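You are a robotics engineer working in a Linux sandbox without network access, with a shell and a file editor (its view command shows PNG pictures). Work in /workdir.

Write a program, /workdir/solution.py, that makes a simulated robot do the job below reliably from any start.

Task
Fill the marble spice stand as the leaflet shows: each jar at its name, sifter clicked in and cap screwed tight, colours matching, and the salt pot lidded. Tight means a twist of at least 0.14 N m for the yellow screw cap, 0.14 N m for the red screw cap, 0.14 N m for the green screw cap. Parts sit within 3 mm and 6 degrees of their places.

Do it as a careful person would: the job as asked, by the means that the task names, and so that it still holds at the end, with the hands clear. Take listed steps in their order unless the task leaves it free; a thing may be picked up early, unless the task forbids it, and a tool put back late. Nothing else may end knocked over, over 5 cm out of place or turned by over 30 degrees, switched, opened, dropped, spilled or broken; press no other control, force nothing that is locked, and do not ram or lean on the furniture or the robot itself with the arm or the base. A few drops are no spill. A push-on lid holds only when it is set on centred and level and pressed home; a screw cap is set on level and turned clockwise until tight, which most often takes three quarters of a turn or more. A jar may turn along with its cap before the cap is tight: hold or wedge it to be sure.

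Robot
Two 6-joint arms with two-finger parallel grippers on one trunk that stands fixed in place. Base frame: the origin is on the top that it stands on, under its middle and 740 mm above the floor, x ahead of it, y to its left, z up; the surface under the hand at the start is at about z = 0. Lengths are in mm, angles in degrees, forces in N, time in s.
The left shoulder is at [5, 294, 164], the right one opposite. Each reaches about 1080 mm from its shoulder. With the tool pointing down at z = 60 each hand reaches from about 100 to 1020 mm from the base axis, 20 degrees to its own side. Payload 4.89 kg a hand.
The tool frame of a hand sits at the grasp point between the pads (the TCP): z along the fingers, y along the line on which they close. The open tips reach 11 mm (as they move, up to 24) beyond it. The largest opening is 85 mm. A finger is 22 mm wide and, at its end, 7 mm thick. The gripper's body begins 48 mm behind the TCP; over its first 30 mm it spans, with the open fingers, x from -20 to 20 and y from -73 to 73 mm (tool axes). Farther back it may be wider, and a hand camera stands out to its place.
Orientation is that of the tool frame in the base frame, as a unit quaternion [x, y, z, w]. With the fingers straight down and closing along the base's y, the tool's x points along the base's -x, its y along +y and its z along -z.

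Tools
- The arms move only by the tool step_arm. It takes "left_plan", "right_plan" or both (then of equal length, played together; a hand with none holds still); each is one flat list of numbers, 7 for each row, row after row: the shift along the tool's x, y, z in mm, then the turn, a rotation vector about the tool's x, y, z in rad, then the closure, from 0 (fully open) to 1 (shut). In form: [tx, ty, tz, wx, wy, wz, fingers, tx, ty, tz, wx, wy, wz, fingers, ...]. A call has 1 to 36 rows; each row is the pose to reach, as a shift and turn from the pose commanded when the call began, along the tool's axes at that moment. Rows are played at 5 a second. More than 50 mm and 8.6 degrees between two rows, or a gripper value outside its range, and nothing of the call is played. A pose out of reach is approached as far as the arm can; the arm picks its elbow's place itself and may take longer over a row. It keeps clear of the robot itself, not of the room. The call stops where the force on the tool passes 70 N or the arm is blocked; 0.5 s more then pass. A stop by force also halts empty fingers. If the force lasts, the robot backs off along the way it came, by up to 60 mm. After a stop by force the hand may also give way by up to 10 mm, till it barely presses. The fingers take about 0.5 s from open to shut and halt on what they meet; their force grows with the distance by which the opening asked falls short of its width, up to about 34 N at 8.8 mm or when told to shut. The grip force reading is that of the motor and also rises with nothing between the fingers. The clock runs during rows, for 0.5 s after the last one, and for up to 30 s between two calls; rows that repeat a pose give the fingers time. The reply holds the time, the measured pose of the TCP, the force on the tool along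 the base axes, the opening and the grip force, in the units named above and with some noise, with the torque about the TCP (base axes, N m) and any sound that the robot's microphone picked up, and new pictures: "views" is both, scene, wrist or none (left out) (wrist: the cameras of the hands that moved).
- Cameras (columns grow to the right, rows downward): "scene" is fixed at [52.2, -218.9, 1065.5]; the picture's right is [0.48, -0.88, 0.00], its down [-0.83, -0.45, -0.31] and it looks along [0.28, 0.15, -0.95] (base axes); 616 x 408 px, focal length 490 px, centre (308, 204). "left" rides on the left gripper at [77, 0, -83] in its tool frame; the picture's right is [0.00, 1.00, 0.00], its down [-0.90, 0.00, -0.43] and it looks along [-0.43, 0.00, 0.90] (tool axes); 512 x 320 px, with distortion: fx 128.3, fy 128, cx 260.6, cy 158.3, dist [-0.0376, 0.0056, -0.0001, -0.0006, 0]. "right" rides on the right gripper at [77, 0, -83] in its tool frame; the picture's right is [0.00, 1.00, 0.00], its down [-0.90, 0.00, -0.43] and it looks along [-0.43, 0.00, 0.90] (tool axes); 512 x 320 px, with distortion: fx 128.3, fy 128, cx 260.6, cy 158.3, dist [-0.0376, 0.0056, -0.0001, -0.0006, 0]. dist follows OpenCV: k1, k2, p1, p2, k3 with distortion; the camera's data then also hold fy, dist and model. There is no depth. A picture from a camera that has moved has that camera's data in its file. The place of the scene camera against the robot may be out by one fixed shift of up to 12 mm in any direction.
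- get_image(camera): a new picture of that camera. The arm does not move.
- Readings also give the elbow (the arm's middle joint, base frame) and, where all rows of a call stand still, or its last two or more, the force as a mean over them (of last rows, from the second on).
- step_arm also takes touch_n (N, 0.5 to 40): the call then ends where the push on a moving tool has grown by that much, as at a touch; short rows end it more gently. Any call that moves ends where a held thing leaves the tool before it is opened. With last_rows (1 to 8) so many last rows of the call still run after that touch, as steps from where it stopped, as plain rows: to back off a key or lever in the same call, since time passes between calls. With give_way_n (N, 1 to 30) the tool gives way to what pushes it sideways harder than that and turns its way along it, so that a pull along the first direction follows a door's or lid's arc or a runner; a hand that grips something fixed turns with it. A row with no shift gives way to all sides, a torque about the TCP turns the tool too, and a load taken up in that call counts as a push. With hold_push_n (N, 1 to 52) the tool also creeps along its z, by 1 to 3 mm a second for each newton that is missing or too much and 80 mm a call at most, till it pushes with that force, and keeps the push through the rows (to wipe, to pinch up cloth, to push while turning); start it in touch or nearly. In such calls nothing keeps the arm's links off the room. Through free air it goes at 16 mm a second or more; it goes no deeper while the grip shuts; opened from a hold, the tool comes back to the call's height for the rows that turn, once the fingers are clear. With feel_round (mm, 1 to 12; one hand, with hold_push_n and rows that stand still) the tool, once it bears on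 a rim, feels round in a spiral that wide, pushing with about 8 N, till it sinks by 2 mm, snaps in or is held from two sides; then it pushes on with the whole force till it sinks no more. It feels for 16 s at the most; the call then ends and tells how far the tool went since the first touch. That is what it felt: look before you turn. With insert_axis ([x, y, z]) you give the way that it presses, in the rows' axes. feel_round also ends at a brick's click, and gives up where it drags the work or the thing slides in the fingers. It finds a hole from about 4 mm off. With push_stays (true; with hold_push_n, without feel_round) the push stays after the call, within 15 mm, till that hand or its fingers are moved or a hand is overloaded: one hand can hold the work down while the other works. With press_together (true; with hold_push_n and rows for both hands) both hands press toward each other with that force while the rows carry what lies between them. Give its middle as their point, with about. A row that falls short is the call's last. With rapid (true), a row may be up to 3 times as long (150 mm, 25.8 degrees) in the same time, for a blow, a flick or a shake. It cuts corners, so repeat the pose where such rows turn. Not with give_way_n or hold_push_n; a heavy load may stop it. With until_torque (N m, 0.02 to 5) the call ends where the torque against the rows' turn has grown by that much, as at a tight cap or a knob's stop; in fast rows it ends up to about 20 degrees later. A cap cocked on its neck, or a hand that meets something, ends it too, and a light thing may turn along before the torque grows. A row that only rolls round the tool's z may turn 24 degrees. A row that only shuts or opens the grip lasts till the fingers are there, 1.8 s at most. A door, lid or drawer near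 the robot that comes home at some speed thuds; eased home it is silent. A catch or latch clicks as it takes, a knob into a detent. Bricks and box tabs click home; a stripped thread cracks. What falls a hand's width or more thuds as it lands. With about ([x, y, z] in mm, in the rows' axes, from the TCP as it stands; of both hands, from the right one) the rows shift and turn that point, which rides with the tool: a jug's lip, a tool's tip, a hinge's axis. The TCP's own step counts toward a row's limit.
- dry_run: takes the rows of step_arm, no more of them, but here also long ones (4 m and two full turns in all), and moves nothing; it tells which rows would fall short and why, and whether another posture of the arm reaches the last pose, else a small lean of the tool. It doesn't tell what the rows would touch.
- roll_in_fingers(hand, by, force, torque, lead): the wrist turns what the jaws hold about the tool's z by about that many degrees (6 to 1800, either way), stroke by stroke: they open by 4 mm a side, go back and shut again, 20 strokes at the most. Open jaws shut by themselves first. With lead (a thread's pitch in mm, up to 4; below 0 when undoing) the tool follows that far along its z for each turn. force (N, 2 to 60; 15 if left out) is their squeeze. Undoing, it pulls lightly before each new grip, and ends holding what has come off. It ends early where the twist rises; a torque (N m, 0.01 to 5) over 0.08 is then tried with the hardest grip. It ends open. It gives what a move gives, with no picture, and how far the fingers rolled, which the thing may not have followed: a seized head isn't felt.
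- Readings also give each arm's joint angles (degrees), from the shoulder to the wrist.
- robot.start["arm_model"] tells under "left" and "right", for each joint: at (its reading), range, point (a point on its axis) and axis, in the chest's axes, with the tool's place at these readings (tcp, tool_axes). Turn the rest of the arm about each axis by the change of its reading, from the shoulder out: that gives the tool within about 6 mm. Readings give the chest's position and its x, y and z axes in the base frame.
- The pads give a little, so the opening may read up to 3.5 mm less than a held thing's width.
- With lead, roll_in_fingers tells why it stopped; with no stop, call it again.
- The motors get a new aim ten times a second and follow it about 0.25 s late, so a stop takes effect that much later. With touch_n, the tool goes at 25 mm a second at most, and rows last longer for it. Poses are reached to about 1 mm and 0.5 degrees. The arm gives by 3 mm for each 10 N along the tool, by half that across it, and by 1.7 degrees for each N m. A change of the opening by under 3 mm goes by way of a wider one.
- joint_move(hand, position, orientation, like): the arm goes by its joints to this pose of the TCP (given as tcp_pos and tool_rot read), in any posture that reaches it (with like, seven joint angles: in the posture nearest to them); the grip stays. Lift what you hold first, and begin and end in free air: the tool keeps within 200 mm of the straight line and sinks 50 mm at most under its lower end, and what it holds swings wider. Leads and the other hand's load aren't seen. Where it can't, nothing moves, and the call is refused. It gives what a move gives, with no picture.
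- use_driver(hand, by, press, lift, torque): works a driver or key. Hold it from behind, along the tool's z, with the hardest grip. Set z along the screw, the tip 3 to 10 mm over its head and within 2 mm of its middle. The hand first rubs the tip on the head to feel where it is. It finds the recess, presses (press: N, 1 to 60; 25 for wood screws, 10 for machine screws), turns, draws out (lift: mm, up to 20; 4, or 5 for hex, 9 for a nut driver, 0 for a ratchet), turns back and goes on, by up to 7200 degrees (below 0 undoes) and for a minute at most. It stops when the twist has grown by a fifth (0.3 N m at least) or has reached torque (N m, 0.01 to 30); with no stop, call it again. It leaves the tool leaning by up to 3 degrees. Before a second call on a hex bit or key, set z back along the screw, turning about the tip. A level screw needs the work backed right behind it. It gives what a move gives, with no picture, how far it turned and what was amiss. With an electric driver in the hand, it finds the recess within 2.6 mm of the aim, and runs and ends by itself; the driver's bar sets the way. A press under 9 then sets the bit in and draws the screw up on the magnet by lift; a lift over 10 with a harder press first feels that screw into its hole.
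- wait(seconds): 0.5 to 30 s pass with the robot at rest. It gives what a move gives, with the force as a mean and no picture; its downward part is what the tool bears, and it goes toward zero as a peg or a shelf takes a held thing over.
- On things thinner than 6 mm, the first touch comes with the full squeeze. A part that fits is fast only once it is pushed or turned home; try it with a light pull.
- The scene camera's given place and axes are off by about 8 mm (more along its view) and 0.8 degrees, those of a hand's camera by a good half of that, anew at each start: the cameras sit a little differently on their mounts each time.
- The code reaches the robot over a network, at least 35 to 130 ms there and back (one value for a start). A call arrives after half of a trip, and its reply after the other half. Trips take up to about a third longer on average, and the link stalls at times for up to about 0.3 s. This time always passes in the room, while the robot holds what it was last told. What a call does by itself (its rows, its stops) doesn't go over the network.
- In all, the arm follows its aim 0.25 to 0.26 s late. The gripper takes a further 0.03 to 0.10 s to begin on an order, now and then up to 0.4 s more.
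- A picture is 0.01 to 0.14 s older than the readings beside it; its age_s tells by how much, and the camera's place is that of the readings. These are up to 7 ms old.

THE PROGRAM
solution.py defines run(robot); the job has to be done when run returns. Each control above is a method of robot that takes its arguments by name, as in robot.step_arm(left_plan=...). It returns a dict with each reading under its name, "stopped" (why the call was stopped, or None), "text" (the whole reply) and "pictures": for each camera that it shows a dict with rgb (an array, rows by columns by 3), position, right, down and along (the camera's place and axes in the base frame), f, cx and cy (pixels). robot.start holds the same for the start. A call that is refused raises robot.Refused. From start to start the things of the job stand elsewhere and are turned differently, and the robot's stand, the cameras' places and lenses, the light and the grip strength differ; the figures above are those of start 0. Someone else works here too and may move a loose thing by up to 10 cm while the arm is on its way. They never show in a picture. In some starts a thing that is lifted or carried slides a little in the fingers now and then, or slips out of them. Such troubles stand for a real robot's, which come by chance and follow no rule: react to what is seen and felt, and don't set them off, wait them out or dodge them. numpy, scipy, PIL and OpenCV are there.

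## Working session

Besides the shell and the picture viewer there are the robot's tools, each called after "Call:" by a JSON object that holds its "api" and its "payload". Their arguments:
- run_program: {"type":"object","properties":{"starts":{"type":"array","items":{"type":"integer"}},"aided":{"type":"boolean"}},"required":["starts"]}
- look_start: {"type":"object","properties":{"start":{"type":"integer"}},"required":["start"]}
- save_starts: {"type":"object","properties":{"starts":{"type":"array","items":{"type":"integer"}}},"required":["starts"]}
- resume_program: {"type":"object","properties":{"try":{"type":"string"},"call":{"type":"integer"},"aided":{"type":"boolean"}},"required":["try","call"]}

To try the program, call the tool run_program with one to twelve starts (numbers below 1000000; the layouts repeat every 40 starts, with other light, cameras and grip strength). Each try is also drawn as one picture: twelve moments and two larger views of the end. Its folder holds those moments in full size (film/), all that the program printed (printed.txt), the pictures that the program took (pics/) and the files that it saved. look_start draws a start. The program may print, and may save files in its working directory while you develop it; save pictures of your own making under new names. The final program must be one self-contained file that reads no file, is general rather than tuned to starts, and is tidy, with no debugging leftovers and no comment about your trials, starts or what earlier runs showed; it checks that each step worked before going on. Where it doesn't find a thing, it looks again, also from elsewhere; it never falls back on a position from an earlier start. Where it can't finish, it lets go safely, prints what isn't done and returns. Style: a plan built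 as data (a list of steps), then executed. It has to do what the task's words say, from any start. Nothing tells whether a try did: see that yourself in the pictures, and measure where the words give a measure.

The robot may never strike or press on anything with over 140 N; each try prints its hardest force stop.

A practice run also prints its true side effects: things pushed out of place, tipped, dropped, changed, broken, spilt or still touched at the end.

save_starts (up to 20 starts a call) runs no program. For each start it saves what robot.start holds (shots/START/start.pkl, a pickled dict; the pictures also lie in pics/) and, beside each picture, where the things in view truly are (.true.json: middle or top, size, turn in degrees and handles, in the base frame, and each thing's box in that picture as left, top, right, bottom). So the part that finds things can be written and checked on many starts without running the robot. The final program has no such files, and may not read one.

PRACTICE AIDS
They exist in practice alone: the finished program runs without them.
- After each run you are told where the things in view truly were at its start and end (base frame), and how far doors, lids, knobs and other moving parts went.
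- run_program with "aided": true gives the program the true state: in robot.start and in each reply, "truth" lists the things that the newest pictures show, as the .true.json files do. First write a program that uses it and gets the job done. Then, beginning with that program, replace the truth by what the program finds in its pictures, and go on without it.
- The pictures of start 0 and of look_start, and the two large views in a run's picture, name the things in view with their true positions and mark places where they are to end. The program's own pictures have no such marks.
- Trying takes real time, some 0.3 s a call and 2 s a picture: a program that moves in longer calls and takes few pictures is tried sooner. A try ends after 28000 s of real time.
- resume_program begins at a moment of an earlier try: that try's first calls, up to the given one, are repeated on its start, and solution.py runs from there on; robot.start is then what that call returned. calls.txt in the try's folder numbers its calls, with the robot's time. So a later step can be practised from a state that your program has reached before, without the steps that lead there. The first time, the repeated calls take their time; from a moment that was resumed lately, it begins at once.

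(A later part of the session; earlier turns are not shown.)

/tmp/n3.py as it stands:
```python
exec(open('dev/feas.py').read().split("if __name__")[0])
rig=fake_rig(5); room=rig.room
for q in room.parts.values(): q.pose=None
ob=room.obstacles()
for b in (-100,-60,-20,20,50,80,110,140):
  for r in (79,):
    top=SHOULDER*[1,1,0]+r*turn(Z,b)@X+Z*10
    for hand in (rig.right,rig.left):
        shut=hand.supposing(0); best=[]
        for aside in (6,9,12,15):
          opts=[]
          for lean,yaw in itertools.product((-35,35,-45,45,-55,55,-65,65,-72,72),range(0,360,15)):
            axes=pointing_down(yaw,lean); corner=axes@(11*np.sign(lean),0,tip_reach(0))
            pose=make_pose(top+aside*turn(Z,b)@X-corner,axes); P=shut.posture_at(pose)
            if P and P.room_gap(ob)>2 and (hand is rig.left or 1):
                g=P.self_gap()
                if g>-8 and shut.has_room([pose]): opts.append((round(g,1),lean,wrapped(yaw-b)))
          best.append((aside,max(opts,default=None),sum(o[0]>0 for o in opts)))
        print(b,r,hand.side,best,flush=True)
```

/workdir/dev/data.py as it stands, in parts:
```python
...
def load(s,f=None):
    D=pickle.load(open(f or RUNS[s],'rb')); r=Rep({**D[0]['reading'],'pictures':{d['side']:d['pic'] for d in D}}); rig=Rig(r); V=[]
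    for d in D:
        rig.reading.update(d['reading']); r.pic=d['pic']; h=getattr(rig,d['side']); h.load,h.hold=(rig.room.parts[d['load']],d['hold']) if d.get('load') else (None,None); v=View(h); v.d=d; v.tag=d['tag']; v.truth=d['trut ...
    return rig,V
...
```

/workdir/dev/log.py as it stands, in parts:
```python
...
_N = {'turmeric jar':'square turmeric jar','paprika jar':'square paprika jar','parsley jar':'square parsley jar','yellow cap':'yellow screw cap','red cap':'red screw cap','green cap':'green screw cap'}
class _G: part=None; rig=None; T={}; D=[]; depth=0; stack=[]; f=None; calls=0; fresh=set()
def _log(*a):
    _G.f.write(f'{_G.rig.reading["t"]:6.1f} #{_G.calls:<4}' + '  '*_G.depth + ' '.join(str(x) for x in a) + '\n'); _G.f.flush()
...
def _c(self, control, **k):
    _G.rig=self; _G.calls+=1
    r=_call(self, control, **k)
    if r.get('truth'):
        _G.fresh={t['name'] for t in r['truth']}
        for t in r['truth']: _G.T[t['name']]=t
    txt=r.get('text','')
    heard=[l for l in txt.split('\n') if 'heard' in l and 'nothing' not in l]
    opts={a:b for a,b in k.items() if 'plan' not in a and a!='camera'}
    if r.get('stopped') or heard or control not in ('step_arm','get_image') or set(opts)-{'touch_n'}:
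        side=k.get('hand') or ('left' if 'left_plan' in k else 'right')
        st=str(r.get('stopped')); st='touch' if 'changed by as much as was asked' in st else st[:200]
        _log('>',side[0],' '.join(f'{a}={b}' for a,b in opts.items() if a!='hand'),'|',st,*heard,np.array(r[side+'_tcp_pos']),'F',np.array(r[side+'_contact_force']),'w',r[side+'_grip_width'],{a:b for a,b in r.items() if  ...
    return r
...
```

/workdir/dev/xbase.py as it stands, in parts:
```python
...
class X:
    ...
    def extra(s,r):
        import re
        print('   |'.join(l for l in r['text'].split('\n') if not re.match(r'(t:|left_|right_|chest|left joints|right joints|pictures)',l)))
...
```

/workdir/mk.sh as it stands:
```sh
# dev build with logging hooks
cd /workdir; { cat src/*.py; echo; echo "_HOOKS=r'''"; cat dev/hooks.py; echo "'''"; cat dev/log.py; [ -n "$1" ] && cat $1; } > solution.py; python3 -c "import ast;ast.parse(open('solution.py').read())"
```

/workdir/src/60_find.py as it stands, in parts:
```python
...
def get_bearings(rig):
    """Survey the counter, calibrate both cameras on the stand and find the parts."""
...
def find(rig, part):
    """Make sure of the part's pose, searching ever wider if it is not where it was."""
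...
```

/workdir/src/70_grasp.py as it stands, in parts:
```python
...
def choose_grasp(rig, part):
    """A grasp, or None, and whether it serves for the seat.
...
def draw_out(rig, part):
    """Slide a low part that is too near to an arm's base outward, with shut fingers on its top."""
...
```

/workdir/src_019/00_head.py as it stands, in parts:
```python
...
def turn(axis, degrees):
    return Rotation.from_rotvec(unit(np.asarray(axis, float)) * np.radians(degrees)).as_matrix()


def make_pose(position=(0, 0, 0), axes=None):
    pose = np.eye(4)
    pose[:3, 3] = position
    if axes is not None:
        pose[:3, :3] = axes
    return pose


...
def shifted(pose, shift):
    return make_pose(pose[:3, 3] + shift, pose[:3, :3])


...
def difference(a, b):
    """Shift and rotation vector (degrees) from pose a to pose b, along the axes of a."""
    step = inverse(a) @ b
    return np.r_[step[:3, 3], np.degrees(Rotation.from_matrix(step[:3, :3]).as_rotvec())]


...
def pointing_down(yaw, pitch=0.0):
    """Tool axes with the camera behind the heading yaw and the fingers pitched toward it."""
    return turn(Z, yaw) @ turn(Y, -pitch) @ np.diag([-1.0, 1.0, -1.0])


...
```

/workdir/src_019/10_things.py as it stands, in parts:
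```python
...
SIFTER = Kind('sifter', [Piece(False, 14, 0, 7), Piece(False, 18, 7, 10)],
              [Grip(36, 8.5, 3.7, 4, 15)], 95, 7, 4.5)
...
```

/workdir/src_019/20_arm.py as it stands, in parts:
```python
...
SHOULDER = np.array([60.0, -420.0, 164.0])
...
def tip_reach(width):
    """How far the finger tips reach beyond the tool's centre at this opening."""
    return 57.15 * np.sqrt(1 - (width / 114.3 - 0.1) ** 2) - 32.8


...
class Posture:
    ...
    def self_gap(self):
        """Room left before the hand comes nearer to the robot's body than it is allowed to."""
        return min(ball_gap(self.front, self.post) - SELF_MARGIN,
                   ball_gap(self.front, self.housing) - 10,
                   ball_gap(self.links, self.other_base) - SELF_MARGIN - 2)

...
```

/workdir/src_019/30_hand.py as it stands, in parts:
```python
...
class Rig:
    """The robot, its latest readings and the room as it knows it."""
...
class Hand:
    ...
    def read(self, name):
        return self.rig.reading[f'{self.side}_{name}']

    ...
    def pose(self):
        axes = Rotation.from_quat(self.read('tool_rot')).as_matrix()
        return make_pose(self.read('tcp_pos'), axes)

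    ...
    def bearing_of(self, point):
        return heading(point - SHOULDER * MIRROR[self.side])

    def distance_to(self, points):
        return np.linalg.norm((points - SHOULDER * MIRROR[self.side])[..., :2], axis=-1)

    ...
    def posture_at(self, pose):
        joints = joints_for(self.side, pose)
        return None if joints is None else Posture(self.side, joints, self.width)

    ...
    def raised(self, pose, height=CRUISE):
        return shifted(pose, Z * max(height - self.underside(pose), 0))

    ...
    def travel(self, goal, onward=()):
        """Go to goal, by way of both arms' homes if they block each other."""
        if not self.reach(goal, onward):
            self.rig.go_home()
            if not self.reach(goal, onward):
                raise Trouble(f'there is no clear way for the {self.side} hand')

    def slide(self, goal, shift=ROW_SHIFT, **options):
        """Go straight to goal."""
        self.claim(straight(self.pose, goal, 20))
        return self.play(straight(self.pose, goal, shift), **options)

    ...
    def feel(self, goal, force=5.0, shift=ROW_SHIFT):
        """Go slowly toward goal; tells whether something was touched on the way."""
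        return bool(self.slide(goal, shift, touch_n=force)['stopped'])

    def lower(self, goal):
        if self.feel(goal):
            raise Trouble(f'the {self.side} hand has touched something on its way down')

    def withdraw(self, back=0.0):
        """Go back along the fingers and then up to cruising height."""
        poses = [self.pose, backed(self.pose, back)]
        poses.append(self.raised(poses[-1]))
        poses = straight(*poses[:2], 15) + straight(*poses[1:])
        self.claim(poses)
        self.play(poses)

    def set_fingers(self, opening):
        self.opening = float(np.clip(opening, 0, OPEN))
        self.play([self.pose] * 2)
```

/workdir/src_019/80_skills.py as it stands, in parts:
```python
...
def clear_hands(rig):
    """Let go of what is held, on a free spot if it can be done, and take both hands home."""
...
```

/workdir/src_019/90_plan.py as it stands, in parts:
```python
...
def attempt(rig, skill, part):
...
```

```bash
cd /workdir && sed -i 's/for b in (-100,-60,-20,20,50,80,110,140)/for b in (60,75,90,100,110,125,140,160,180)/; s/for hand in (rig.right,rig.left)/for hand in (rig.right,)/; s/(-35,35,-45,45,-55,55,-65,65,-72,72)/(-55,-65,-70,65)/; s/pointing_down(yaw,lean)/pointing_down(b+yaw,lean)/; s/wrapped(yaw-b)/yaw,P.joints.round(),round(P.room_gap(ob))/; s/P.room_gap(ob)>2/P.room_gap(ob)>-25/; s/(6,9,12,15)/(12,)/;s/max(opts,default=None)/max(opts,default=None,key=lambda o:o[0])/' /tmp/n3.py && python3 /tmp/n3.py 2>&1 | sed 's/np.float64//g'
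```

```text
60 79 right [(12, ((0.7), -70, 0, array([ 37.,  18., 141.,  90., 112.,  -8.]), -4), np.int64(1))]
75 79 right [(12, ((0.7), -70, 0, array([ 52.,  18., 141.,  90., 112.,  -8.]), -4), np.int64(1))]
90 79 right [(12, ((0.7), -70, 0, array([ 67.,  18., 141.,  90., 112.,  -8.]), -9), np.int64(1))]
100 79 right [(12, ((0.7), -70, 0, array([ 77.,  18., 141.,  90., 112.,  -8.]), -16), np.int64(1))]
110 79 right [(12, ((0.7), -70, 0, array([ 87.,  18., 141.,  90., 112.,  -8.]), -4), np.int64(1))]
125 79 right [(12, ((0.7), -70, 0, array([102.,  18., 141.,  90., 112.,  -8.]), -4), np.int64(1))]
140 79 right [(12, ((0.7), -70, 0, array([117.,  18., 141.,  90., 112.,  -8.]), -4), np.int64(1))]
160 79 right [(12, ((0.7), -70, 0, array([137.,  18., 141.,  90., 112.,  -8.]), -4), np.int64(1))]
180 79 right [(12, ((0.7), -70, 0, array([157.,  18., 141.,  90., 112.,  -8.]), -4), np.int64(1))]
```

```bash
cd /workdir && cat > dev/x2.py <<'E'


def _truth(p):
    t=_G.T[_N.get(p.name,p.name)]; return f"true {t['centre']} tilt {t['tilt']}"

def _run(robot):
    rig=Rig(robot); room=rig.room
    D=pickle.load(open('/workdir/runs/023_start30/data.pkl','rb')) if 0 else None
    vars(room).update(_ROOM)
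    for n,(p,f,t) in _PARTS.items(): q=room.parts[n]; q.pose,q.flat,q.fitted=p,f,t
    for h in rig.hands: h.mount[:]=_MOUNTS[h.side]; h.width=h.opening=min(h.read('grip_width'),85)
    p=room.parts['red sifter']
    for _ in range(3):
        if not p.fitted: attempt(rig,click_in,p)
E
cat > dev/state.py <<'E'
# python3 dev/state.py run view_index extra.py -> /tmp/extra.py with the logged state embedded
import pickle,sys,numpy as np
D=pickle.load(open(f'/workdir/runs/{sys.argv[1]}/data.pkl','rb')); d=D[int(sys.argv[2])]
M={s:[e['mount'] for e in D if e['side']==s][-1] for s in ('left','right')}
P={s:{k:(np.zeros(v.shape[:0]) if k=='rgb' else v) for k,v in [e for e in D if e['side']==s][0]['pic'].items()} for s in ('left','right')}
open('/tmp/extra.py','w').write(f"\n_ROOM,_PARTS,_MOUNTS,_PICS=pickle.loads({pickle.dumps((d['room'],d['parts'],M,P))!r})\n"+'''
def _restore(robot):
    for s in _PICS: robot.start.setdefault('pictures',{})[s]={**_PICS[s],'rgb':np.zeros((320,512,3))}
    rig=Rig(robot); room=rig.room; _G.rig=rig; vars(room).update(_ROOM)
    for n,(p,f,t) in _PARTS.items(): q=room.parts[n]; q.pose,q.flat,q.fitted=p,f,t
    for h in rig.hands: h.mount[:]=_MOUNTS[h.side]; h.width=h.opening=min(h.read('grip_width'),85)
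    return rig
def _truth(p):
    t=_G.T[_N.get(p.name,p.name)]; return f"true {t['centre']} tilt {t['tilt']}"
'''+open(sys.argv[3]).read())
print('call',d['call'])
E
cat > dev/x2.py <<'E'
def _run(robot):
    rig=_restore(robot); p=rig.room.parts['red sifter']
    for _ in range(3):
        if not p.fitted: attempt(rig,click_in,p)
E
python3 dev/state.py 023_start30 55 dev/x2.py && sh mk.sh /tmp/extra.py
```

```text
call 188
```

Call:
{"api": "resume_program", "payload": {"try": "023_start30", "call": 175, "aided": true}}

```text
start 30: the program ran to its end; ended at 689 s after 199 calls; force stops 0; side effects: none; picture: runs/024_start30/film.png
truly, at the start (base frame, mm): marble spice stand middle [377.0, 32.0, 20.0], turned 130.0 degrees; square turmeric jar middle [266.0, 228.0, 52.0], turned -169.0 degrees; square paprika jar middle [372.0, 417.0, 52.0], turned -144.0 degrees; square parsley jar middle [191.0, 423.0, 44.0], turned 113.0 degrees; salt pot middle [466.0, 335.0, 32.0], turned 46.0 degrees; salt pot lid middle [417.0, -291.0, 22.0], turned -57.0 degrees; yellow sifter middle [229.0, -297.0, 13.0], turned -75.0 degrees; yellow screw cap middle [326.0, -358.0, 18.0], turned -140.0 degrees; red screw cap middle [350.0, -190.0, 18.0], turned -28.0 degrees; green sifter middle [167.0, -172.0, 5.0], turned -71.0 degrees; green screw cap middle [349.0, -287.0, 18.0], turned 86.0 degrees; spice stand leaflet middle [620.0, 22.0, 133.0], turned -90.0 degrees; beige jar board middle [333.0, 325.0, 4.0], turned -71.0 degrees; whiting steak middle [592.0, 459.0, 17.0], turned -84.0 degrees; grey cap board middle [349.0, -287.0, 4.0], turned -94.0 degrees; whiting steak middle [648.0, 461.0, 17.0], turned 98.0 degrees
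truly, at the end (base frame, mm): marble spice stand middle [377.0, 32.0, 20.0], turned 130.0 degrees; square turmeric jar middle [451.0, -58.0, 60.0], turned -140.0 degrees; square paprika jar middle [411.0, -7.0, 62.0], turned 126.0 degrees; square parsley jar middle [352.0, 61.0, 58.0], turned 40.0 degrees; salt pot middle [466.0, 335.0, 32.0], turned 46.0 degrees; salt pot lid middle [417.0, -291.0, 22.0], turned -57.0 degrees; yellow sifter middle [229.0, -297.0, 13.0], turned -75.0 degrees; yellow screw cap middle [326.0, -358.0, 18.0], turned -140.0 degrees; red sifter middle [387.0, 36.0, 53.0], turned -6.0 degrees; red screw cap middle [350.0, -190.0, 18.0], turned -28.0 degrees; green sifter middle [167.0, -172.0, 5.0], turned -71.0 degrees; green screw cap middle [349.0, -287.0, 18.0], turned 86.0 degrees; whiting steak middle [592.0, 459.0, 17.0], turned -84.0 degrees; beige jar board middle [333.0, 325.0, 4.0], turned -71.0 degrees; grey cap board middle [349.0, -287.0, 4.0], turned -94.0 degrees; whiting steak middle [592.0, 523.0, 17.0], turned 95.0 degrees
red sifter: the red sifter has not clicked in
red sifter: the red sifter is not to be found
red sifter: the red sifter is not to be found
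```

```bash
cd /workdir && cut -c1-230 runs/024_start30/log.txt | sed -E 's/\{.head.*//' | head -60
```

```text
 334.8 #0   attempt =========== red sifter
 352.2 #7     inspect v2 False [  62.2 -276.9    5. ] flat True err [ 0.2  0.1 -0. ] tilt 0.0/0
 364.8 #14    inspect v5 True [  62.5 -277.     5. ] flat True err [ 0.5 -0.   0. ] tilt 0.0/0
 364.8 #14    take right grip 36 open 60 lean 30 tooltilt 30 yaw 84
 374.5 #18      track_part v6 red sifter agreed 1.00 moved [-0.5  0.4 -0. ] err [-0.   0.4 -0. ] tilt 0.0/0
 384.2 #26    take v6 done w 35.4
 386.0 #27    set_down 
 386.0 #28      check_hold v7 err [ 0.3  0.8 -0.5] tilt 0.2/0 gripz 27.9
 398.8 #32      > r touch_n=3 | touch [263.2 -95.7  28. ] F [ 0.  -0.1  0.4] w 35.4 
 400.2 #33      release v7 [262.4 -95.   27.8]
 408.2 #40    inspect v10 True [ 259.9 -100.9    5. ] flat True err [-0.1  0.1  0. ] tilt 0.0/0
 408.2 #40    take right grip 36 open 60 lean 0 tooltilt 0 yaw 60
 416.9 #44      track_part v11 red sifter agreed 1.00 moved [-0.2  0.5  0. ] err [-0.2  0.6  0. ] tilt 0.0/0
 425.6 #51    take v11 done w 35.0
 427.5 #53    check_hold v12 err [-0.1  0.1 -0.3] tilt 0.3/0 gripz 28.6
 429.9 #55    track_stand v13 True stand err [0.  0.1] 0.2
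 429.9 #55    check_hold v13 err [ 0.1  0.2 -0.3] tilt 0.5/0 gripz 28.6
 429.9 #55    track_part v13 paprika jar agreed 0.25 moved [ 1.7 -1.5  0. ] err [-7.9 10.7 -7. ] tilt 0.0/36
 436.8 #60    > r touch_n=7 | touch [401.5   4.  129.1] F [-1.3  0.5  1.1] w 35.0 
 442.1 #61    > r hold_push_n=10 feel_round=3 | stopped in row 2 (right hand): it sank and bears again, or is held from two sides; the commanded pose is now the measured one [402.6   4.8 120.8] F [-1.1  0.4  1. ] w 35.0 {'the righ
 443.5 #62    release v13 [402.4   5.  121. ]
 452.3 #67    press v13 -13.763532030643304
 458.5 #69  attempt =========== red sifter
 466.5 #75    inspect v16 False [403.5   4.   97.2] flat True err [ 16.5 -32.   44.2] tilt 3.1/48
 473.0 #81    inspect v19 False [403.5   4.   97.2] flat True err [ 16.5 -32.   44.2] tilt 3.1/48
 473.0 #81    search_around red sifter
 487.2 #93    inspect v25 False [403.5   4.   97.2] flat True err [ 16.5 -32.   44.2] tilt 3.1/48
 493.7 #99    inspect v28 False [403.5   4.   97.2] flat True err [ 16.5 -32.   44.2] tilt 3.1/48
 493.7 #99    search_everywhere red sifter
 559.8 #147     track_stand v52 True stand err [0.2 0.2] 0.1
 559.8 #147   TROUBLE in set_on : the red sifter is not to be found l [119.7 169.3 249.7] F [ 0.1 -0.2 -0.3] w 55.8 r [ 116.7 -170.9  251.8] F [-0.1 -0.4 -0.1] w 0.0
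 590.1 #149 attempt =========== red sifter
 590.1 #149   search_around red sifter
 590.1 #149   search_everywhere red sifter
 655.8 #197     track_stand v76 True stand err [ 0.2 -0.1] 0.0
 655.8 #197   TROUBLE in set_on : the red sifter is not to be found l [119.2 170.4 249.7] F [-0.5  0.   0.2] w 55.8 r [ 120.1 -170.5  250.8] F [-0.1 -0.2  0.3] w 0.0
 688.7 #199 END cpu 72 views 77
```

View /workdir/runs/024_start30/film.png

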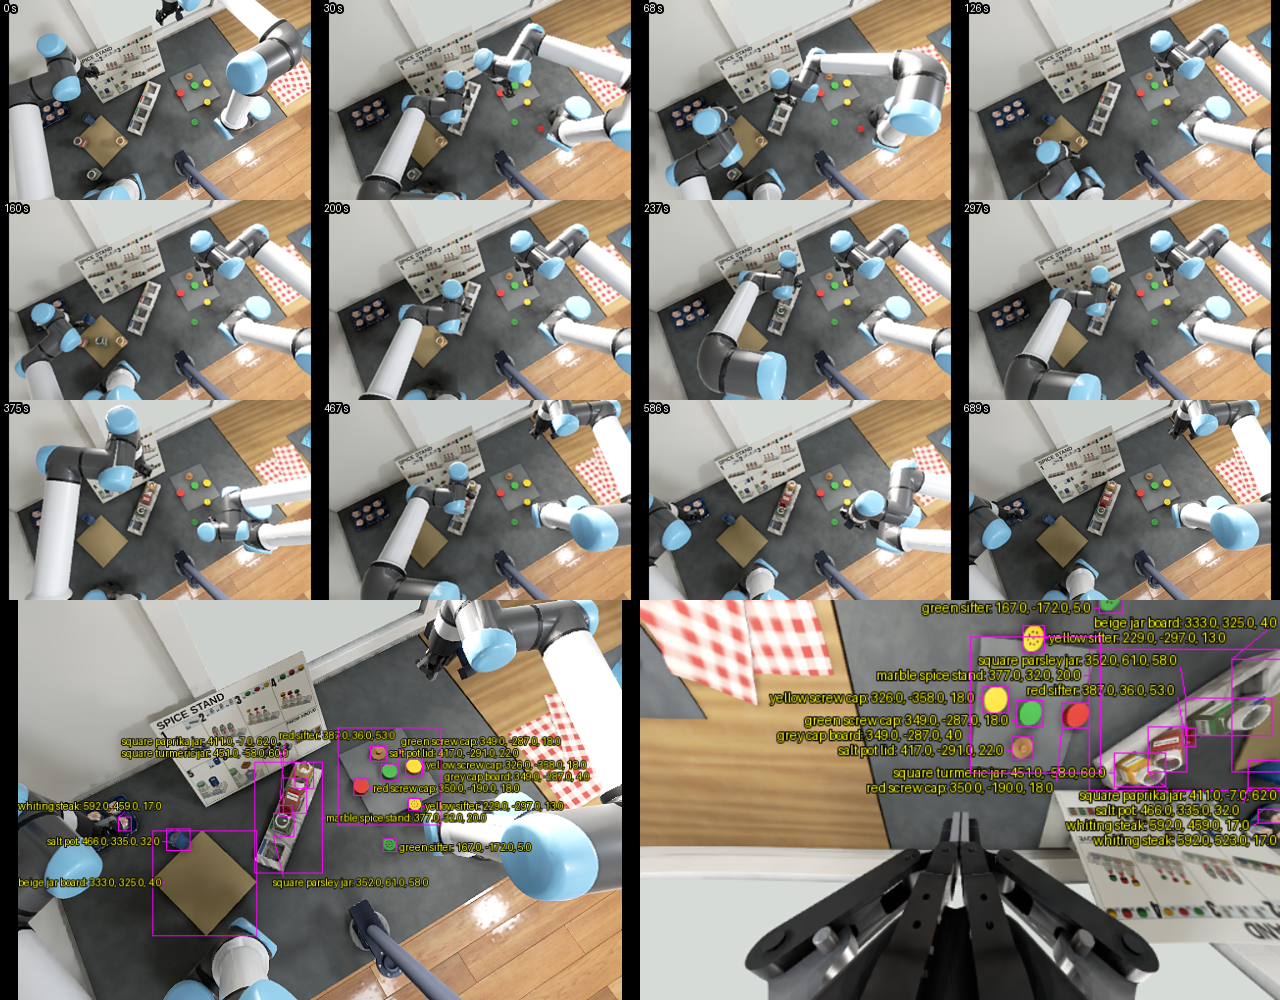

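```bash
cd /workdir && python3 - <<'E'
import pickle
D=pickle.load(open('runs/024_start30/data.pkl','rb'))
for i,d in enumerate(D[:16]):
    t=d['truth'].get('square paprika jar'); u=d['truth'].get('square turmeric jar'); print(i,d['reading']['t'],d['side'],d['tag'],t and (t['centre'],t['tilt']),u and (u['centre'],u['tilt']))
E
ls runs/024_start30/film; diff <(head -176 runs/024_start30/calls.txt) <(head -176 runs/023_start30/calls.txt) | grep '^[<>]' | sort -k2,2n -s | head -20
```

```text
0 338.9 right attempt/set_on/inspect ([411.0, -9.0, 65.0], 36) ([450.0, -56.0, 59.0], 2)
1 341.5 right attempt/set_on/inspect ([411.0, -9.0, 65.0], 36) ([450.0, -56.0, 59.0], 2)
2 352.2 left attempt/set_on/inspect ([411.0, -9.0, 65.0], 36) ([450.0, -56.0, 59.0], 2)
3 360.2 right attempt/set_on/inspect ([411.0, -9.0, 65.0], 36) ([450.0, -56.0, 59.0], 2)
4 362.5 right attempt/set_on/inspect ([411.0, -9.0, 65.0], 36) ([450.0, -56.0, 59.0], 2)
5 364.8 right attempt/set_on/inspect ([411.0, -9.0, 65.0], 36) ([450.0, -56.0, 59.0], 2)
6 374.5 right attempt/set_on/take ([411.0, -9.0, 65.0], 36) ([450.0, -56.0, 59.0], 2)
7 386.0 right attempt/set_on/set_down ([411.0, -9.0, 65.0], 36) ([450.0, -56.0, 59.0], 2)
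8 404.0 right attempt/set_on/inspect ([411.0, -9.0, 65.0], 36) ([450.0, -56.0, 59.0], 2)
9 406.3 right attempt/set_on/inspect ([411.0, -9.0, 65.0], 36) ([450.0, -56.0, 59.0], 2)
10 408.2 right attempt/set_on/inspect ([411.0, -9.0, 65.0], 36) ([450.0, -56.0, 59.0], 2)
11 416.9 right attempt/set_on/take ([411.0, -9.0, 65.0], 36) ([450.0, -56.0, 59.0], 2)
12 427.5 right attempt/set_on ([411.0, -9.0, 65.0], 36) ([450.0, -56.0, 59.0], 2)
13 429.9 right attempt/set_on/look_at_seat ([411.0, -9.0, 65.0], 36) ([450.0, -56.0, 59.0], 2)
14 462.1 left attempt/set_on/inspect ([411.0, -7.0, 62.0], 47) ([451.0, -58.0, 60.0], 7)
15 464.7 left attempt/set_on/inspect ([411.0, -7.0, 62.0], 47) ([451.0, -58.0, 60.0], 7)
00_0s.png
01_30s.png
02_68s.png
03_126s.png
04_160s.png
05_200s.png
06_237s.png
07_297s.png
08_375s.png
09_467s.png
10_586s.png
11_689s.png
< 5 7.4 s step_arm
> 5 7.5 s step_arm
< 10 11.2 s get_image
> 10 11.3 s get_image
< 11 13.6 s step_arm
> 11 13.7 s step_arm
< 12 13.7 s get_image
> 12 13.8 s get_image
< 13 15.5 s step_arm
> 13 15.6 s step_arm
< 14 15.6 s get_image
> 14 15.7 s get_image
< 15 17.4 s step_arm
> 15 17.5 s step_arm
< 16 17.4 s get_image
> 16 17.6 s get_image
< 17 19.6 s step_arm
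> 17 19.8 s step_arm
< 18 19.7 s get_image
> 18 19.9 s get_image
```

```bash
cd /workdir; cat > dev/x2.py <<'E'


def _truth(p):
    t=_G.T[_N.get(p.name,p.name)]; return f"true {t['centre']} tilt {t['tilt']} r {_G.rig.right.distance_to(np.array(t['centre'])):.0f} b {_G.rig.right.bearing_of(np.array(t['centre'])):.0f}"

def _shove(rig,p,r):
    hand=rig.right; b=hand.bearing_of(p.middle); d=turn(Z,b)@X; axes=pointing_down(b,-62); corner=axes@(-11,0,tip_reach(0))
    at=lambda R,z: make_pose(SHOULDER*[1,1,0]+d*R+Z*z-corner,axes)
    r0=hand.distance_to(p.middle); hand.set_fingers(0)
    hand.travel(hand.raised(at(r0+35,7)),[at(r0+35,7),at(r+20,7)]); hand.lower(at(r0+35,7)); hand.feel(at(r+19,7),10); hand.slide(at(r0+35,7)); hand.withdraw()
    p.pose=make_pose(SHOULDER*[1,1,0]+d*r)

def _run(robot):
    rig=Rig(robot); room=rig.room; get_bearings(rig)
    p=min((q for q in room.parts.values() if q.kind is SIFTER and q.pose is not None),key=lambda q:rig.right.distance_to(q.middle))
    for r in (79,82):
      try:
        find(rig,p); _log('START',p.name,_truth(p)); _shove(rig,p,r)
        for _ in range(4):
            find(rig,p); _log('NOW',p.name,_truth(p))
            if choose_grasp(rig,p)[0]: break
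            draw_out(rig,p)
      except Trouble as t: _log(t); clear_hands(rig)
    clear_hands(rig)
E
sh mk.sh dev/x2.py
```

```text
(no output)
```

Call:
{"api": "run_program", "payload": {"starts": [27,29,30,3], "aided": true}}

```text
start 27: the program ran to its end; ended at 552 s after 193 calls; force stops 0; side effects: none; picture: runs/025_start27/film.png
truly, at the start (base frame, mm): marble spice stand middle [355.0, 10.0, 20.0], turned 145.0 degrees; square turmeric jar middle [304.0, 233.0, 52.0], turned 13.0 degrees; square paprika jar middle [386.0, 409.0, 44.0], turned 59.0 degrees; square parsley jar middle [298.0, 309.0, 52.0], turned 180.0 degrees; salt pot middle [373.0, 236.0, 36.0], turned -79.0 degrees; salt pot lid middle [443.0, -314.0, 22.0], turned 90.0 degrees; yellow sifter middle [269.0, -253.0, 13.0], turned -86.0 degrees; yellow screw cap middle [365.0, -384.0, 18.0], turned 90.0 degrees; red sifter middle [154.0, -362.0, 5.0], turned -43.0 degrees; red screw cap middle [344.0, -226.0, 18.0], turned -76.0 degrees; green sifter middle [291.0, -153.0, 5.0], turned 140.0 degrees; green screw cap middle [365.0, -314.0, 18.0], turned 90.0 degrees; spice stand leaflet middle [624.0, -19.0, 133.0], turned -89.0 degrees; grey cap board middle [365.0, -314.0, 4.0], turned -90.0 degrees; whiting steak middle [592.0, 409.0, 17.0], turned -84.0 degrees; beige jar board middle [340.0, 252.0, 4.0], turned -90.0 degrees
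truly, at the end (base frame, mm): marble spice stand middle [355.0, 10.0, 20.0], turned 145.0 degrees; square turmeric jar middle [304.0, 233.0, 52.0], turned 13.0 degrees; square paprika jar middle [386.0, 409.0, 44.0], turned 59.0 degrees; square parsley jar middle [298.0, 309.0, 52.0], turned 180.0 degrees; salt pot middle [373.0, 236.0, 36.0], turned -79.0 degrees; salt pot lid middle [443.0, -314.0, 22.0], turned 90.0 degrees; yellow sifter middle [269.0, -253.0, 13.0], turned -86.0 degrees; yellow screw cap middle [365.0, -384.0, 18.0], turned 90.0 degrees; red sifter middle [127.0, -378.0, 5.0], turned -46.0 degrees; red screw cap middle [344.0, -226.0, 18.0], turned -76.0 degrees; green sifter middle [291.0, -153.0, 5.0], turned 140.0 degrees; green screw cap middle [365.0, -314.0, 18.0], turned 90.0 degrees; whiting steak middle [592.0, 409.0, 17.0], turned -84.0 degrees; grey cap board middle [365.0, -314.0, 4.0], turned -90.0 degrees; whiting steak middle [592.0, 473.0, 17.0], turned 95.0 degrees; whiting steak middle [591.0, 533.0, 17.0], turned -102.0 degrees

start 29: the program ran to its end; ended at 168 s after 68 calls; force stops 0; side effects: none; picture: runs/025_start29/film.png
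truly, at the start (base frame, mm): marble spice stand middle [255.0, -29.0, 20.0], turned 179.0 degrees; square turmeric jar middle [224.0, 216.0, 52.0], turned -132.0 degrees; square paprika jar middle [347.0, 277.0, 52.0], turned -17.0 degrees; square parsley jar middle [222.0, 352.0, 52.0], turned 54.0 degrees; salt pot middle [354.0, 208.0, 36.0], turned 86.0 degrees; salt pot lid middle [435.0, -290.0, 22.0], turned -25.0 degrees; yellow sifter middle [48.0, -294.0, 5.0], turned -4.0 degrees; yellow screw cap middle [340.0, -361.0, 18.0], turned 151.0 degrees; red screw cap middle [330.0, -171.0, 18.0], turned -104.0 degrees; green sifter middle [223.0, -215.0, 13.0], turned -46.0 degrees; green screw cap middle [339.0, -267.0, 18.0], turned 89.0 degrees; spice stand leaflet middle [599.0, 2.0, 133.0], turned -94.0 degrees; whiting steak middle [648.0, 461.0, 17.0], turned 98.0 degrees; whiting steak middle [592.0, 459.0, 17.0], turned -84.0 degrees
truly, at the end (base frame, mm): marble spice stand middle [255.0, -29.0, 20.0], turned 179.0 degrees; square turmeric jar middle [224.0, 216.0, 52.0], turned -132.0 degrees; square paprika jar middle [347.0, 277.0, 52.0], turned -17.0 degrees; square parsley jar middle [222.0, 352.0, 52.0], turned 54.0 degrees; salt pot middle [354.0, 208.0, 36.0], turned 86.0 degrees; salt pot lid middle [435.0, -290.0, 22.0], turned -25.0 degrees; yellow sifter middle [48.0, -294.0, 5.0], turned -4.0 degrees; yellow screw cap middle [340.0, -361.0, 18.0], turned 151.0 degrees; red sifter middle [244.0, -366.0, 13.0], turned -6.0 degrees; red screw cap middle [330.0, -171.0, 18.0], turned -104.0 degrees; green sifter middle [223.0, -215.0, 13.0], turned -46.0 degrees; green screw cap middle [339.0, -267.0, 18.0], turned 89.0 degrees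; whiting steak middle [592.0, 459.0, 17.0], turned -84.0 degrees; whiting steak middle [592.0, 523.0, 17.0], turned 95.0 degrees; beige jar board middle [328.0, 299.0, 4.0], turned -86.0 degrees; grey cap board middle [339.0, -267.0, 4.0], turned -91.0 degrees
the right arm was held up: None
the right arm was held up: None
the right arm was held up: None

start 30: the program ran to its end; ended at 251 s after 89 calls; force stops 0; side effects: none; picture: runs/025_start30/film.png
truly, at the start (base frame, mm): marble spice stand middle [377.0, 32.0, 20.0], turned 130.0 degrees; square turmeric jar middle [266.0, 228.0, 52.0], turned -169.0 degrees; square paprika jar middle [372.0, 417.0, 52.0], turned -144.0 degrees; square parsley jar middle [191.0, 423.0, 44.0], turned 113.0 degrees; salt pot middle [466.0, 335.0, 32.0], turned 46.0 degrees; salt pot lid middle [417.0, -291.0, 22.0], turned -57.0 degrees; yellow sifter middle [229.0, -297.0, 13.0], turned -75.0 degrees; yellow screw cap middle [326.0, -358.0, 18.0], turned -140.0 degrees; red screw cap middle [350.0, -190.0, 18.0], turned -28.0 degrees; green sifter middle [167.0, -172.0, 5.0], turned -71.0 degrees; green screw cap middle [349.0, -287.0, 18.0], turned 86.0 degrees; spice stand leaflet middle [620.0, 22.0, 133.0], turned -90.0 degrees; beige jar board middle [333.0, 325.0, 4.0], turned -71.0 degrees; whiting steak middle [592.0, 459.0, 17.0], turned -84.0 degrees; grey cap board middle [349.0, -287.0, 4.0], turned -94.0 degrees; whiting steak middle [648.0, 461.0, 17.0], turned 98.0 degrees
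truly, at the end (base frame, mm): marble spice stand middle [377.0, 32.0, 20.0], turned 130.0 degrees; square turmeric jar middle [266.0, 228.0, 52.0], turned -169.0 degrees; square paprika jar middle [372.0, 417.0, 52.0], turned -144.0 degrees; square parsley jar middle [191.0, 423.0, 44.0], turned 113.0 degrees; salt pot middle [466.0, 335.0, 32.0], turned 46.0 degrees; salt pot lid middle [417.0, -291.0, 22.0], turned -57.0 degrees; yellow sifter middle [229.0, -297.0, 13.0], turned -75.0 degrees; yellow screw cap middle [326.0, -358.0, 18.0], turned -140.0 degrees; red sifter middle [63.0, -341.0, 5.0], turned 31.0 degrees; red screw cap middle [350.0, -190.0, 18.0], turned -28.0 degrees; green sifter middle [167.0, -172.0, 5.0], turned -71.0 degrees; green screw cap middle [349.0, -287.0, 18.0], turned 86.0 degrees; whiting steak middle [592.0, 459.0, 17.0], turned -84.0 degrees; beige jar board middle [333.0, 325.0, 4.0], turned -71.0 degrees; whiting steak middle [592.0, 523.0, 17.0], turned 95.0 degrees; grey cap board middle [349.0, -287.0, 4.0], turned -94.0 degrees

start 3: the program ran to its end; ended at 260 s after 90 calls; force stops 0; side effects: none; picture: runs/025_start3/film.png
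truly, at the start (base frame, mm): marble spice stand middle [287.0, -32.0, 20.0], turned 10.0 degrees; square turmeric jar middle [229.0, 153.0, 52.0], turned 82.0 degrees; square paprika jar middle [408.0, 329.0, 44.0], turned 179.0 degrees; square parsley jar middle [244.0, 295.0, 52.0], turned 7.0 degrees; salt pot middle [476.0, 188.0, 28.0], turned -101.0 degrees; salt pot lid middle [472.0, -373.0, 22.0], turned 101.0 degrees; yellow sifter middle [284.0, -364.0, 13.0], turned 62.0 degrees; yellow screw cap middle [354.0, -454.0, 18.0], turned 89.0 degrees; red sifter middle [177.0, -510.0, 5.0], turned 5.0 degrees; red screw cap middle [389.0, -299.0, 18.0], turned 45.0 degrees; green screw cap middle [364.0, -377.0, 18.0], turned 0.0 degrees; spice stand leaflet middle [623.0, -92.0, 133.0], turned -93.0 degrees; grey cap board middle [356.0, -384.0, 4.0], turned -91.0 degrees; whiting steak middle [648.0, 361.0, 17.0], turned 98.0 degrees; whiting steak middle [592.0, 359.0, 17.0], turned -84.0 degrees; whiting steak middle [647.0, 421.0, 17.0], turned -98.0 degrees
truly, at the end (base frame, mm): marble spice stand middle [287.0, -32.0, 20.0], turned 10.0 degrees; square turmeric jar middle [229.0, 153.0, 52.0], turned 82.0 degrees; square paprika jar middle [408.0, 329.0, 44.0], turned 179.0 degrees; salt pot middle [476.0, 188.0, 28.0], turned -101.0 degrees; salt pot lid middle [472.0, -373.0, 22.0], turned 101.0 degrees; yellow sifter middle [284.0, -364.0, 13.0], turned 62.0 degrees; yellow screw cap middle [354.0, -454.0, 18.0], turned 89.0 degrees; red sifter middle [177.0, -510.0, 5.0], turned 5.0 degrees; red screw cap middle [389.0, -299.0, 18.0], turned 45.0 degrees; green sifter middle [86.0, -346.0, 5.0], turned 58.0 degrees; green screw cap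 middle [364.0, -377.0, 18.0], turned 0.0 degrees; grey cap board middle [356.0, -384.0, 4.0], turned -91.0 degrees; whiting steak middle [592.0, 423.0, 17.0], turned 95.0 degrees; whiting steak middle [591.0, 483.0, 17.0], turned -102.0 degrees; whiting steak middle [592.0, 359.0, 17.0], turned -84.0 degrees; whiting dish middle [620.0, 422.0, 6.0], turned -90.0 degrees
```

```bash
cd /workdir && for s in 27 29 30 3; do echo "== $s"; tail -n +13 runs/025_start$s/log.txt | sed -E 's/\{.head.*//' | cut -c1-200 | grep -v inspect| head -30; done
```

```text
== 27
 131.0 #51  START red sifter true [154.0, -362.0, 5.0] tilt 0 r 110 b 32
 163.0 #64  NOW red sifter true [127.0, -378.0, 5.0] tilt 0 r 79 b 32
 163.0 #64  draw_out red sifter
 209.7 #79  NOW red sifter true [127.0, -378.0, 5.0] tilt 0 r 79 b 32
 209.7 #79  draw_out red sifter
 254.8 #94  NOW red sifter true [127.0, -378.0, 5.0] tilt 0 r 79 b 32
 254.8 #94  draw_out red sifter
 301.5 #109 NOW red sifter true [127.0, -378.0, 5.0] tilt 0 r 79 b 32
 301.5 #109 draw_out red sifter
 345.7 #124 START red sifter true [127.0, -378.0, 5.0] tilt 0 r 79 b 32
 382.6 #138 NOW red sifter true [127.0, -378.0, 5.0] tilt 0 r 79 b 32
 382.6 #138 draw_out red sifter
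 426.9 #153 NOW red sifter true [127.0, -378.0, 5.0] tilt 0 r 79 b 32
 426.9 #153 draw_out red sifter
 472.0 #168 NOW red sifter true [127.0, -378.0, 5.0] tilt 0 r 79 b 32
 472.0 #168 draw_out red sifter
 516.8 #183 NOW red sifter true [127.0, -378.0, 5.0] tilt 0 r 79 b 32
 516.8 #183 draw_out red sifter
 551.7 #193 END cpu 189 views 50
== 29
 136.5 #51  START yellow sifter true [48.0, -294.0, 5.0] tilt 0 r 127 b 95
 148.7 #56  the right arm was held up: None
 158.6 #65  START yellow sifter true [48.0, -294.0, 5.0] tilt 0 r 127 b 95
 168.0 #68  there is no clear way for the right hand
 168.0 #68  END cpu 91 views 26
== 30
 133.5 #51  START red sifter true [62.0, -277.0, 5.0] tilt 0 r 143 b 89
 164.7 #64  NOW red sifter true [63.0, -341.0, 5.0] tilt 0 r 79 b 88
 164.7 #64  draw_out red sifter
 164.7 #64    TROUBLE in draw_out : the red sifter is out of reach l [ 111.2 -271.1  132.2] F [0.3 0.3 0. ] w 85.0 r [ -5.8 -47.8 439.3] F [0.3 0.1 0.3] w 0.0
 164.7 #64  the red sifter is out of reach
 200.6 #73  START red sifter true [63.0, -341.0, 5.0] tilt 0 r 79 b 88
 232.6 #87  NOW red sifter true [63.0, -341.0, 5.0] tilt 0 r 79 b 88
 232.6 #87  draw_out red sifter
 232.6 #87    TROUBLE in draw_out : the red sifter is out of reach l [ 135.7 -272.6  134.3] F [ 0.9 -0.1 -0.1] w 85.0 r [ -7.7 -48.  437.8] F [-0.3 -0.2 -0.5] w 0.0
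 232.6 #87  the red sifter is out of reach
 251.2 #89  END cpu 116 views 32
== 3
 139.3 #52  START green sifter true [109.0, -285.0, 5.0] tilt 0 r 144 b 70
 171.0 #65  NOW green sifter true [86.0, -346.0, 5.0] tilt 0 r 78 b 71
 171.0 #65  draw_out green sifter
 171.0 #65    TROUBLE in draw_out : the green sifter is out of reach l [ 160.1 -277.5  134.3] F [ 0.4 -0.7 -0.2] w 85.0 r [ -6.2 -44.3 439.4] F [0.3 0.5 0.8] w 0.0
 171.0 #65  the green sifter is out of reach
 206.2 #74  START green sifter true [86.0, -346.0, 5.0] tilt 0 r 78 b 71
 240.3 #88  NOW green sifter true [86.0, -346.0, 5.0] tilt 0 r 78 b 71
 240.3 #88  draw_out green sifter
 240.3 #88    TROUBLE in draw_out : the green sifter is out of reach l [ 161.2 -274.5  134.5] F [-0.7 -0.1 -0.8] w 85.0 r [ -8.6 -46.2 439.5] F [ 1.2  0.  -0.8] w 0.0
 240.3 #88  the green sifter is out of reach
 259.5 #90  END cpu 119 views 32
```

```bash
cd /workdir && tail -n +13 runs/025_start29/log.txt | cut -c1-250; sed -n 50,70p runs/025_start29/calls.txt | tr '\n' ';'; ls runs/025_start29 runs/025_start29/film
```

```text
 136.5 #51  inspect v22 True [  49.1 -294.     5. ] flat True err [1.1 0.  0. ] tilt 0.0/0
 136.5 #51  START yellow sifter true [48.0, -294.0, 5.0] tilt 0 r 127 b 95
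 148.7 #56  the right arm was held up: None
 158.6 #65  inspect v25 True [  49.  -294.1    5. ] flat True err [ 1.  -0.1 -0. ] tilt 0.0/0
 158.6 #65  START yellow sifter true [48.0, -294.0, 5.0] tilt 0 r 127 b 95
 168.0 #68  there is no clear way for the right hand
 168.0 #68  END cpu 91 views 26
50 136.5 s step_arm;51 136.6 s get_image;52 139.1 s step_arm;53 142.3 s step_arm;54 143.8 s step_arm;55 147.9 s step_arm;56 148.7 s step_arm;57 149.5 s step_arm;58 150.3 s step_arm;59 151.1 s step_arm;60 154.3 s step_arm;61 154.4 s get_image;62 156.6 s step_arm;63 156.6 s get_image;64 158.6 s step_arm;65 158.7 s get_image;66 160.8 s step_arm;67 163.6 s step_arm;68 168.0 s step_arm;runs/025_start29:
calls.txt
data.pkl
film
film.png
log.txt
pics
printed.txt
solution.py

runs/025_start29/film:
00_0s.png
01_12s.png
02_18s.png
03_36s.png
04_42s.png
05_55s.png
06_84s.png
07_95s.png
08_132s.png
09_148s.png
10_157s.png
11_168s.png
```

View /workdir/runs/025_start29/film.png

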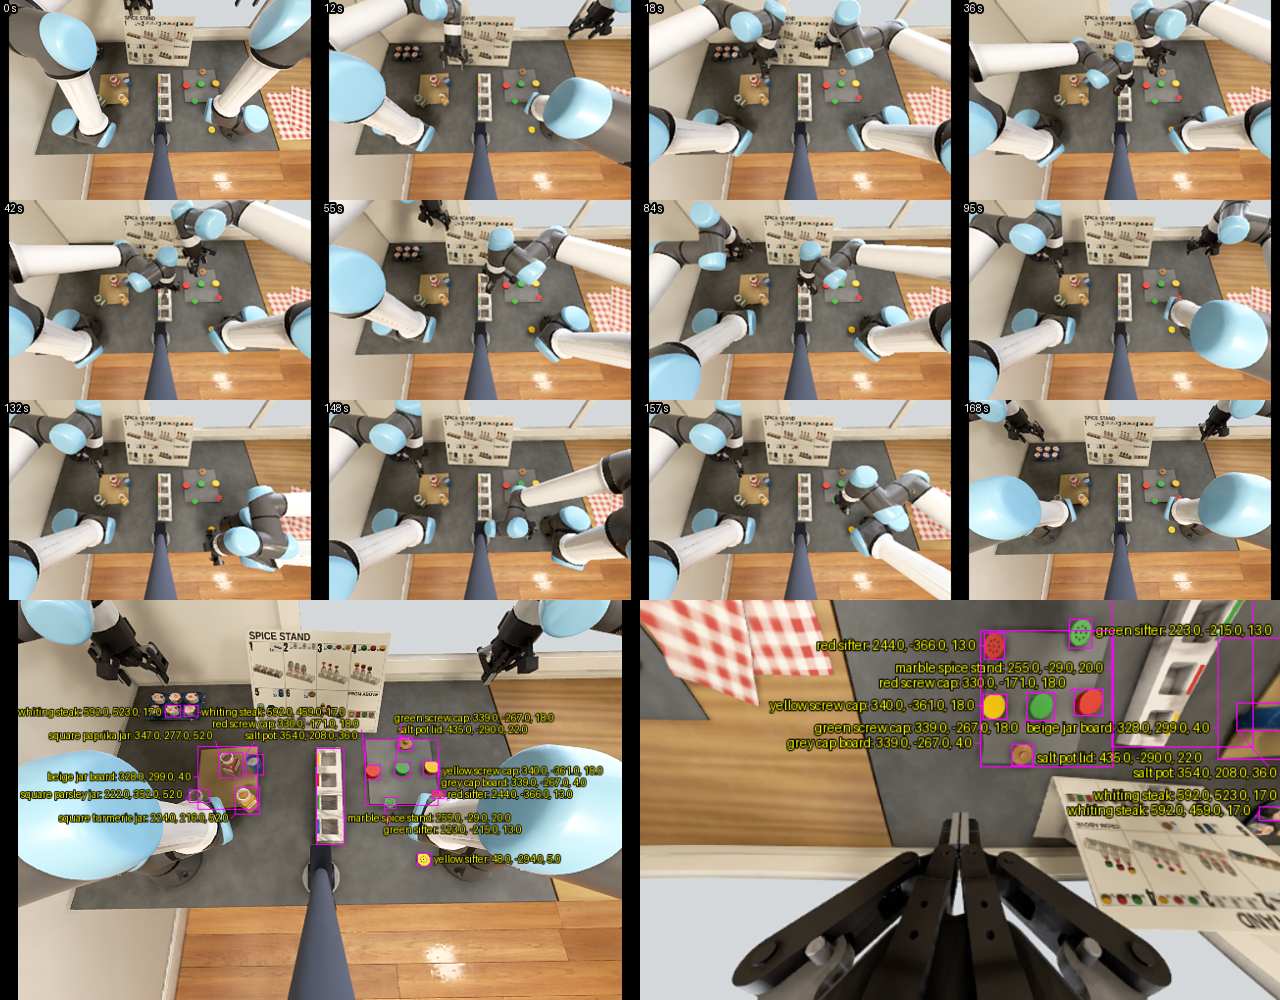

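```bash
cd /workdir && python3 - <<'E'
s=open('dev/log.py').read()
s=s.replace("""    if r.get('stopped') or heard or""","""    heard+=[l[:260] for l in txt.split('\\n') if 'short' in l and control=='step_arm']
    if r.get('stopped') or heard or""")
open('dev/log.py','w').write(s)
E
cat > dev/x3.py <<'E'


import re
def _run(robot):
    rig=Rig(robot); _G.rig=rig; room=rig.room; hand=rig.right; b=30; d=turn(Z,b)@X
    for h in rig.hands:
        h.slide(shifted(h.pose, Z * max(340 - h.pose[2, 3], 0))); h.slide(shifted(h.pose, X * min(400 - h.pose[0, 3], 0)))
    def at(R,z,lean,yaw=0,roll=0):
        axes=pointing_down(b+yaw,lean)@turn(Z,roll); C=np.array([(x,y,tip_reach(0)) for x in (-11,11) for y in (-7,7)])@axes.T
        low=C[C[:,2]<C[:,2].min()+.5].mean(axis=0)
        return make_pose(SHOULDER*[1,1,0]+d*R+Z*z-low,axes)
    for w in (0,):
      hand.set_fingers(w); hand.travel(at(160,130,-60))
      for lean,yaw,roll,z in [(l,0,0,10) for l in (-30,-40,-50,-55,-60,-65,-70,-75,-80,-90)]+[(-65,y,0,10) for y in (5,10,20,90)]+[(-65,0,r,10) for r in (10,20,45,90)]+[(l,0,r,10) for l in (-45,-55) for r in (20,45,90)]+[(-65,0,0,z) for z in (20,40,60)]+[(l,0,180,10) for l in (-45,-55,-65)]:
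        here=hand.pose; P=[at(160,z,lean,yaw,roll),at(120,z,lean,yaw,roll),at(60,z,lean,yaw,roll)]
        plan=[float(n) for p in P for r in [difference(here,p)] for n in (*r[:3],*np.radians(r[3:]),1-w/85)]
        t=robot.dry_run(right_plan=plan)['text']; m=re.findall(r'row (\d+): ([^;]*); short by ([\d.]+) mm and ([\d.]+)',t)
        mine=next((R for R in range(60,160) if (q:=hand.posture_at(at(R,z,lean,yaw,roll))) and q.self_gap()>0),None)
        _log(lean,yaw,roll,z,'mine',mine,m or t[:200])
E
sh mk.sh dev/x3.py
```

```text
(no output)
```

Call:
{"api": "run_program", "payload": {"starts": [0], "aided": true}}

```text
start 0: the program ran to its end; ended at 13 s after 36 calls; force stops 0; side effects: none; picture: runs/026_start0/film.png
truly, at the start (base frame, mm): marble spice stand middle [336.0, -64.0, 20.0], turned -90.0 degrees; square turmeric jar middle [223.0, 188.0, 52.0], turned 41.0 degrees; square paprika jar middle [407.0, 250.0, 52.0], turned -96.0 degrees; square parsley jar middle [351.0, 338.0, 44.0], turned 156.0 degrees; salt pot middle [423.0, 104.0, 32.0], turned -140.0 degrees; salt pot lid middle [471.0, -383.0, 22.0], turned 53.0 degrees; yellow sifter middle [189.0, -426.0, 5.0], turned -175.0 degrees; yellow screw cap middle [393.0, -456.0, 18.0], turned 105.0 degrees; red sifter middle [304.0, -458.0, 13.0], turned 103.0 degrees; red screw cap middle [365.0, -302.0, 18.0], turned 111.0 degrees; green sifter middle [246.0, -289.0, 13.0], turned 143.0 degrees; green screw cap middle [365.0, -372.0, 18.0], turned 103.0 degrees; grey cap board middle [365.0, -372.0, 4.0], turned -77.0 degrees; spice stand leaflet middle [634.0, -93.0, 133.0], turned -90.0 degrees; beige jar board middle [331.0, 210.0, 4.0], turned -85.0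 degrees; whiting steak middle [592.0, 359.0, 17.0], turned -84.0 degrees
truly, at the end (base frame, mm): marble spice stand middle [336.0, -64.0, 20.0], turned -90.0 degrees; square turmeric jar middle [223.0, 188.0, 52.0], turned 41.0 degrees; square paprika jar middle [407.0, 250.0, 52.0], turned -96.0 degrees; square parsley jar middle [351.0, 338.0, 44.0], turned 156.0 degrees; salt pot middle [423.0, 104.0, 32.0], turned -140.0 degrees; salt pot lid middle [471.0, -383.0, 22.0], turned 53.0 degrees; yellow sifter middle [189.0, -426.0, 5.0], turned -175.0 degrees; yellow screw cap middle [393.0, -456.0, 18.0], turned 105.0 degrees; red sifter middle [304.0, -458.0, 13.0], turned 103.0 degrees; red screw cap middle [365.0, -302.0, 18.0], turned 111.0 degrees; green sifter middle [246.0, -289.0, 13.0], turned 143.0 degrees; green screw cap middle [365.0, -372.0, 18.0], turned 103.0 degrees; grey cap board middle [365.0, -372.0, 4.0], turned -77.0 degrees; beige jar board middle [331.0, 210.0, 4.0], turned -85.0 degrees; spice stand leaflet middle [634.0, -93.0, 133.0], turned -90.0 degrees
```

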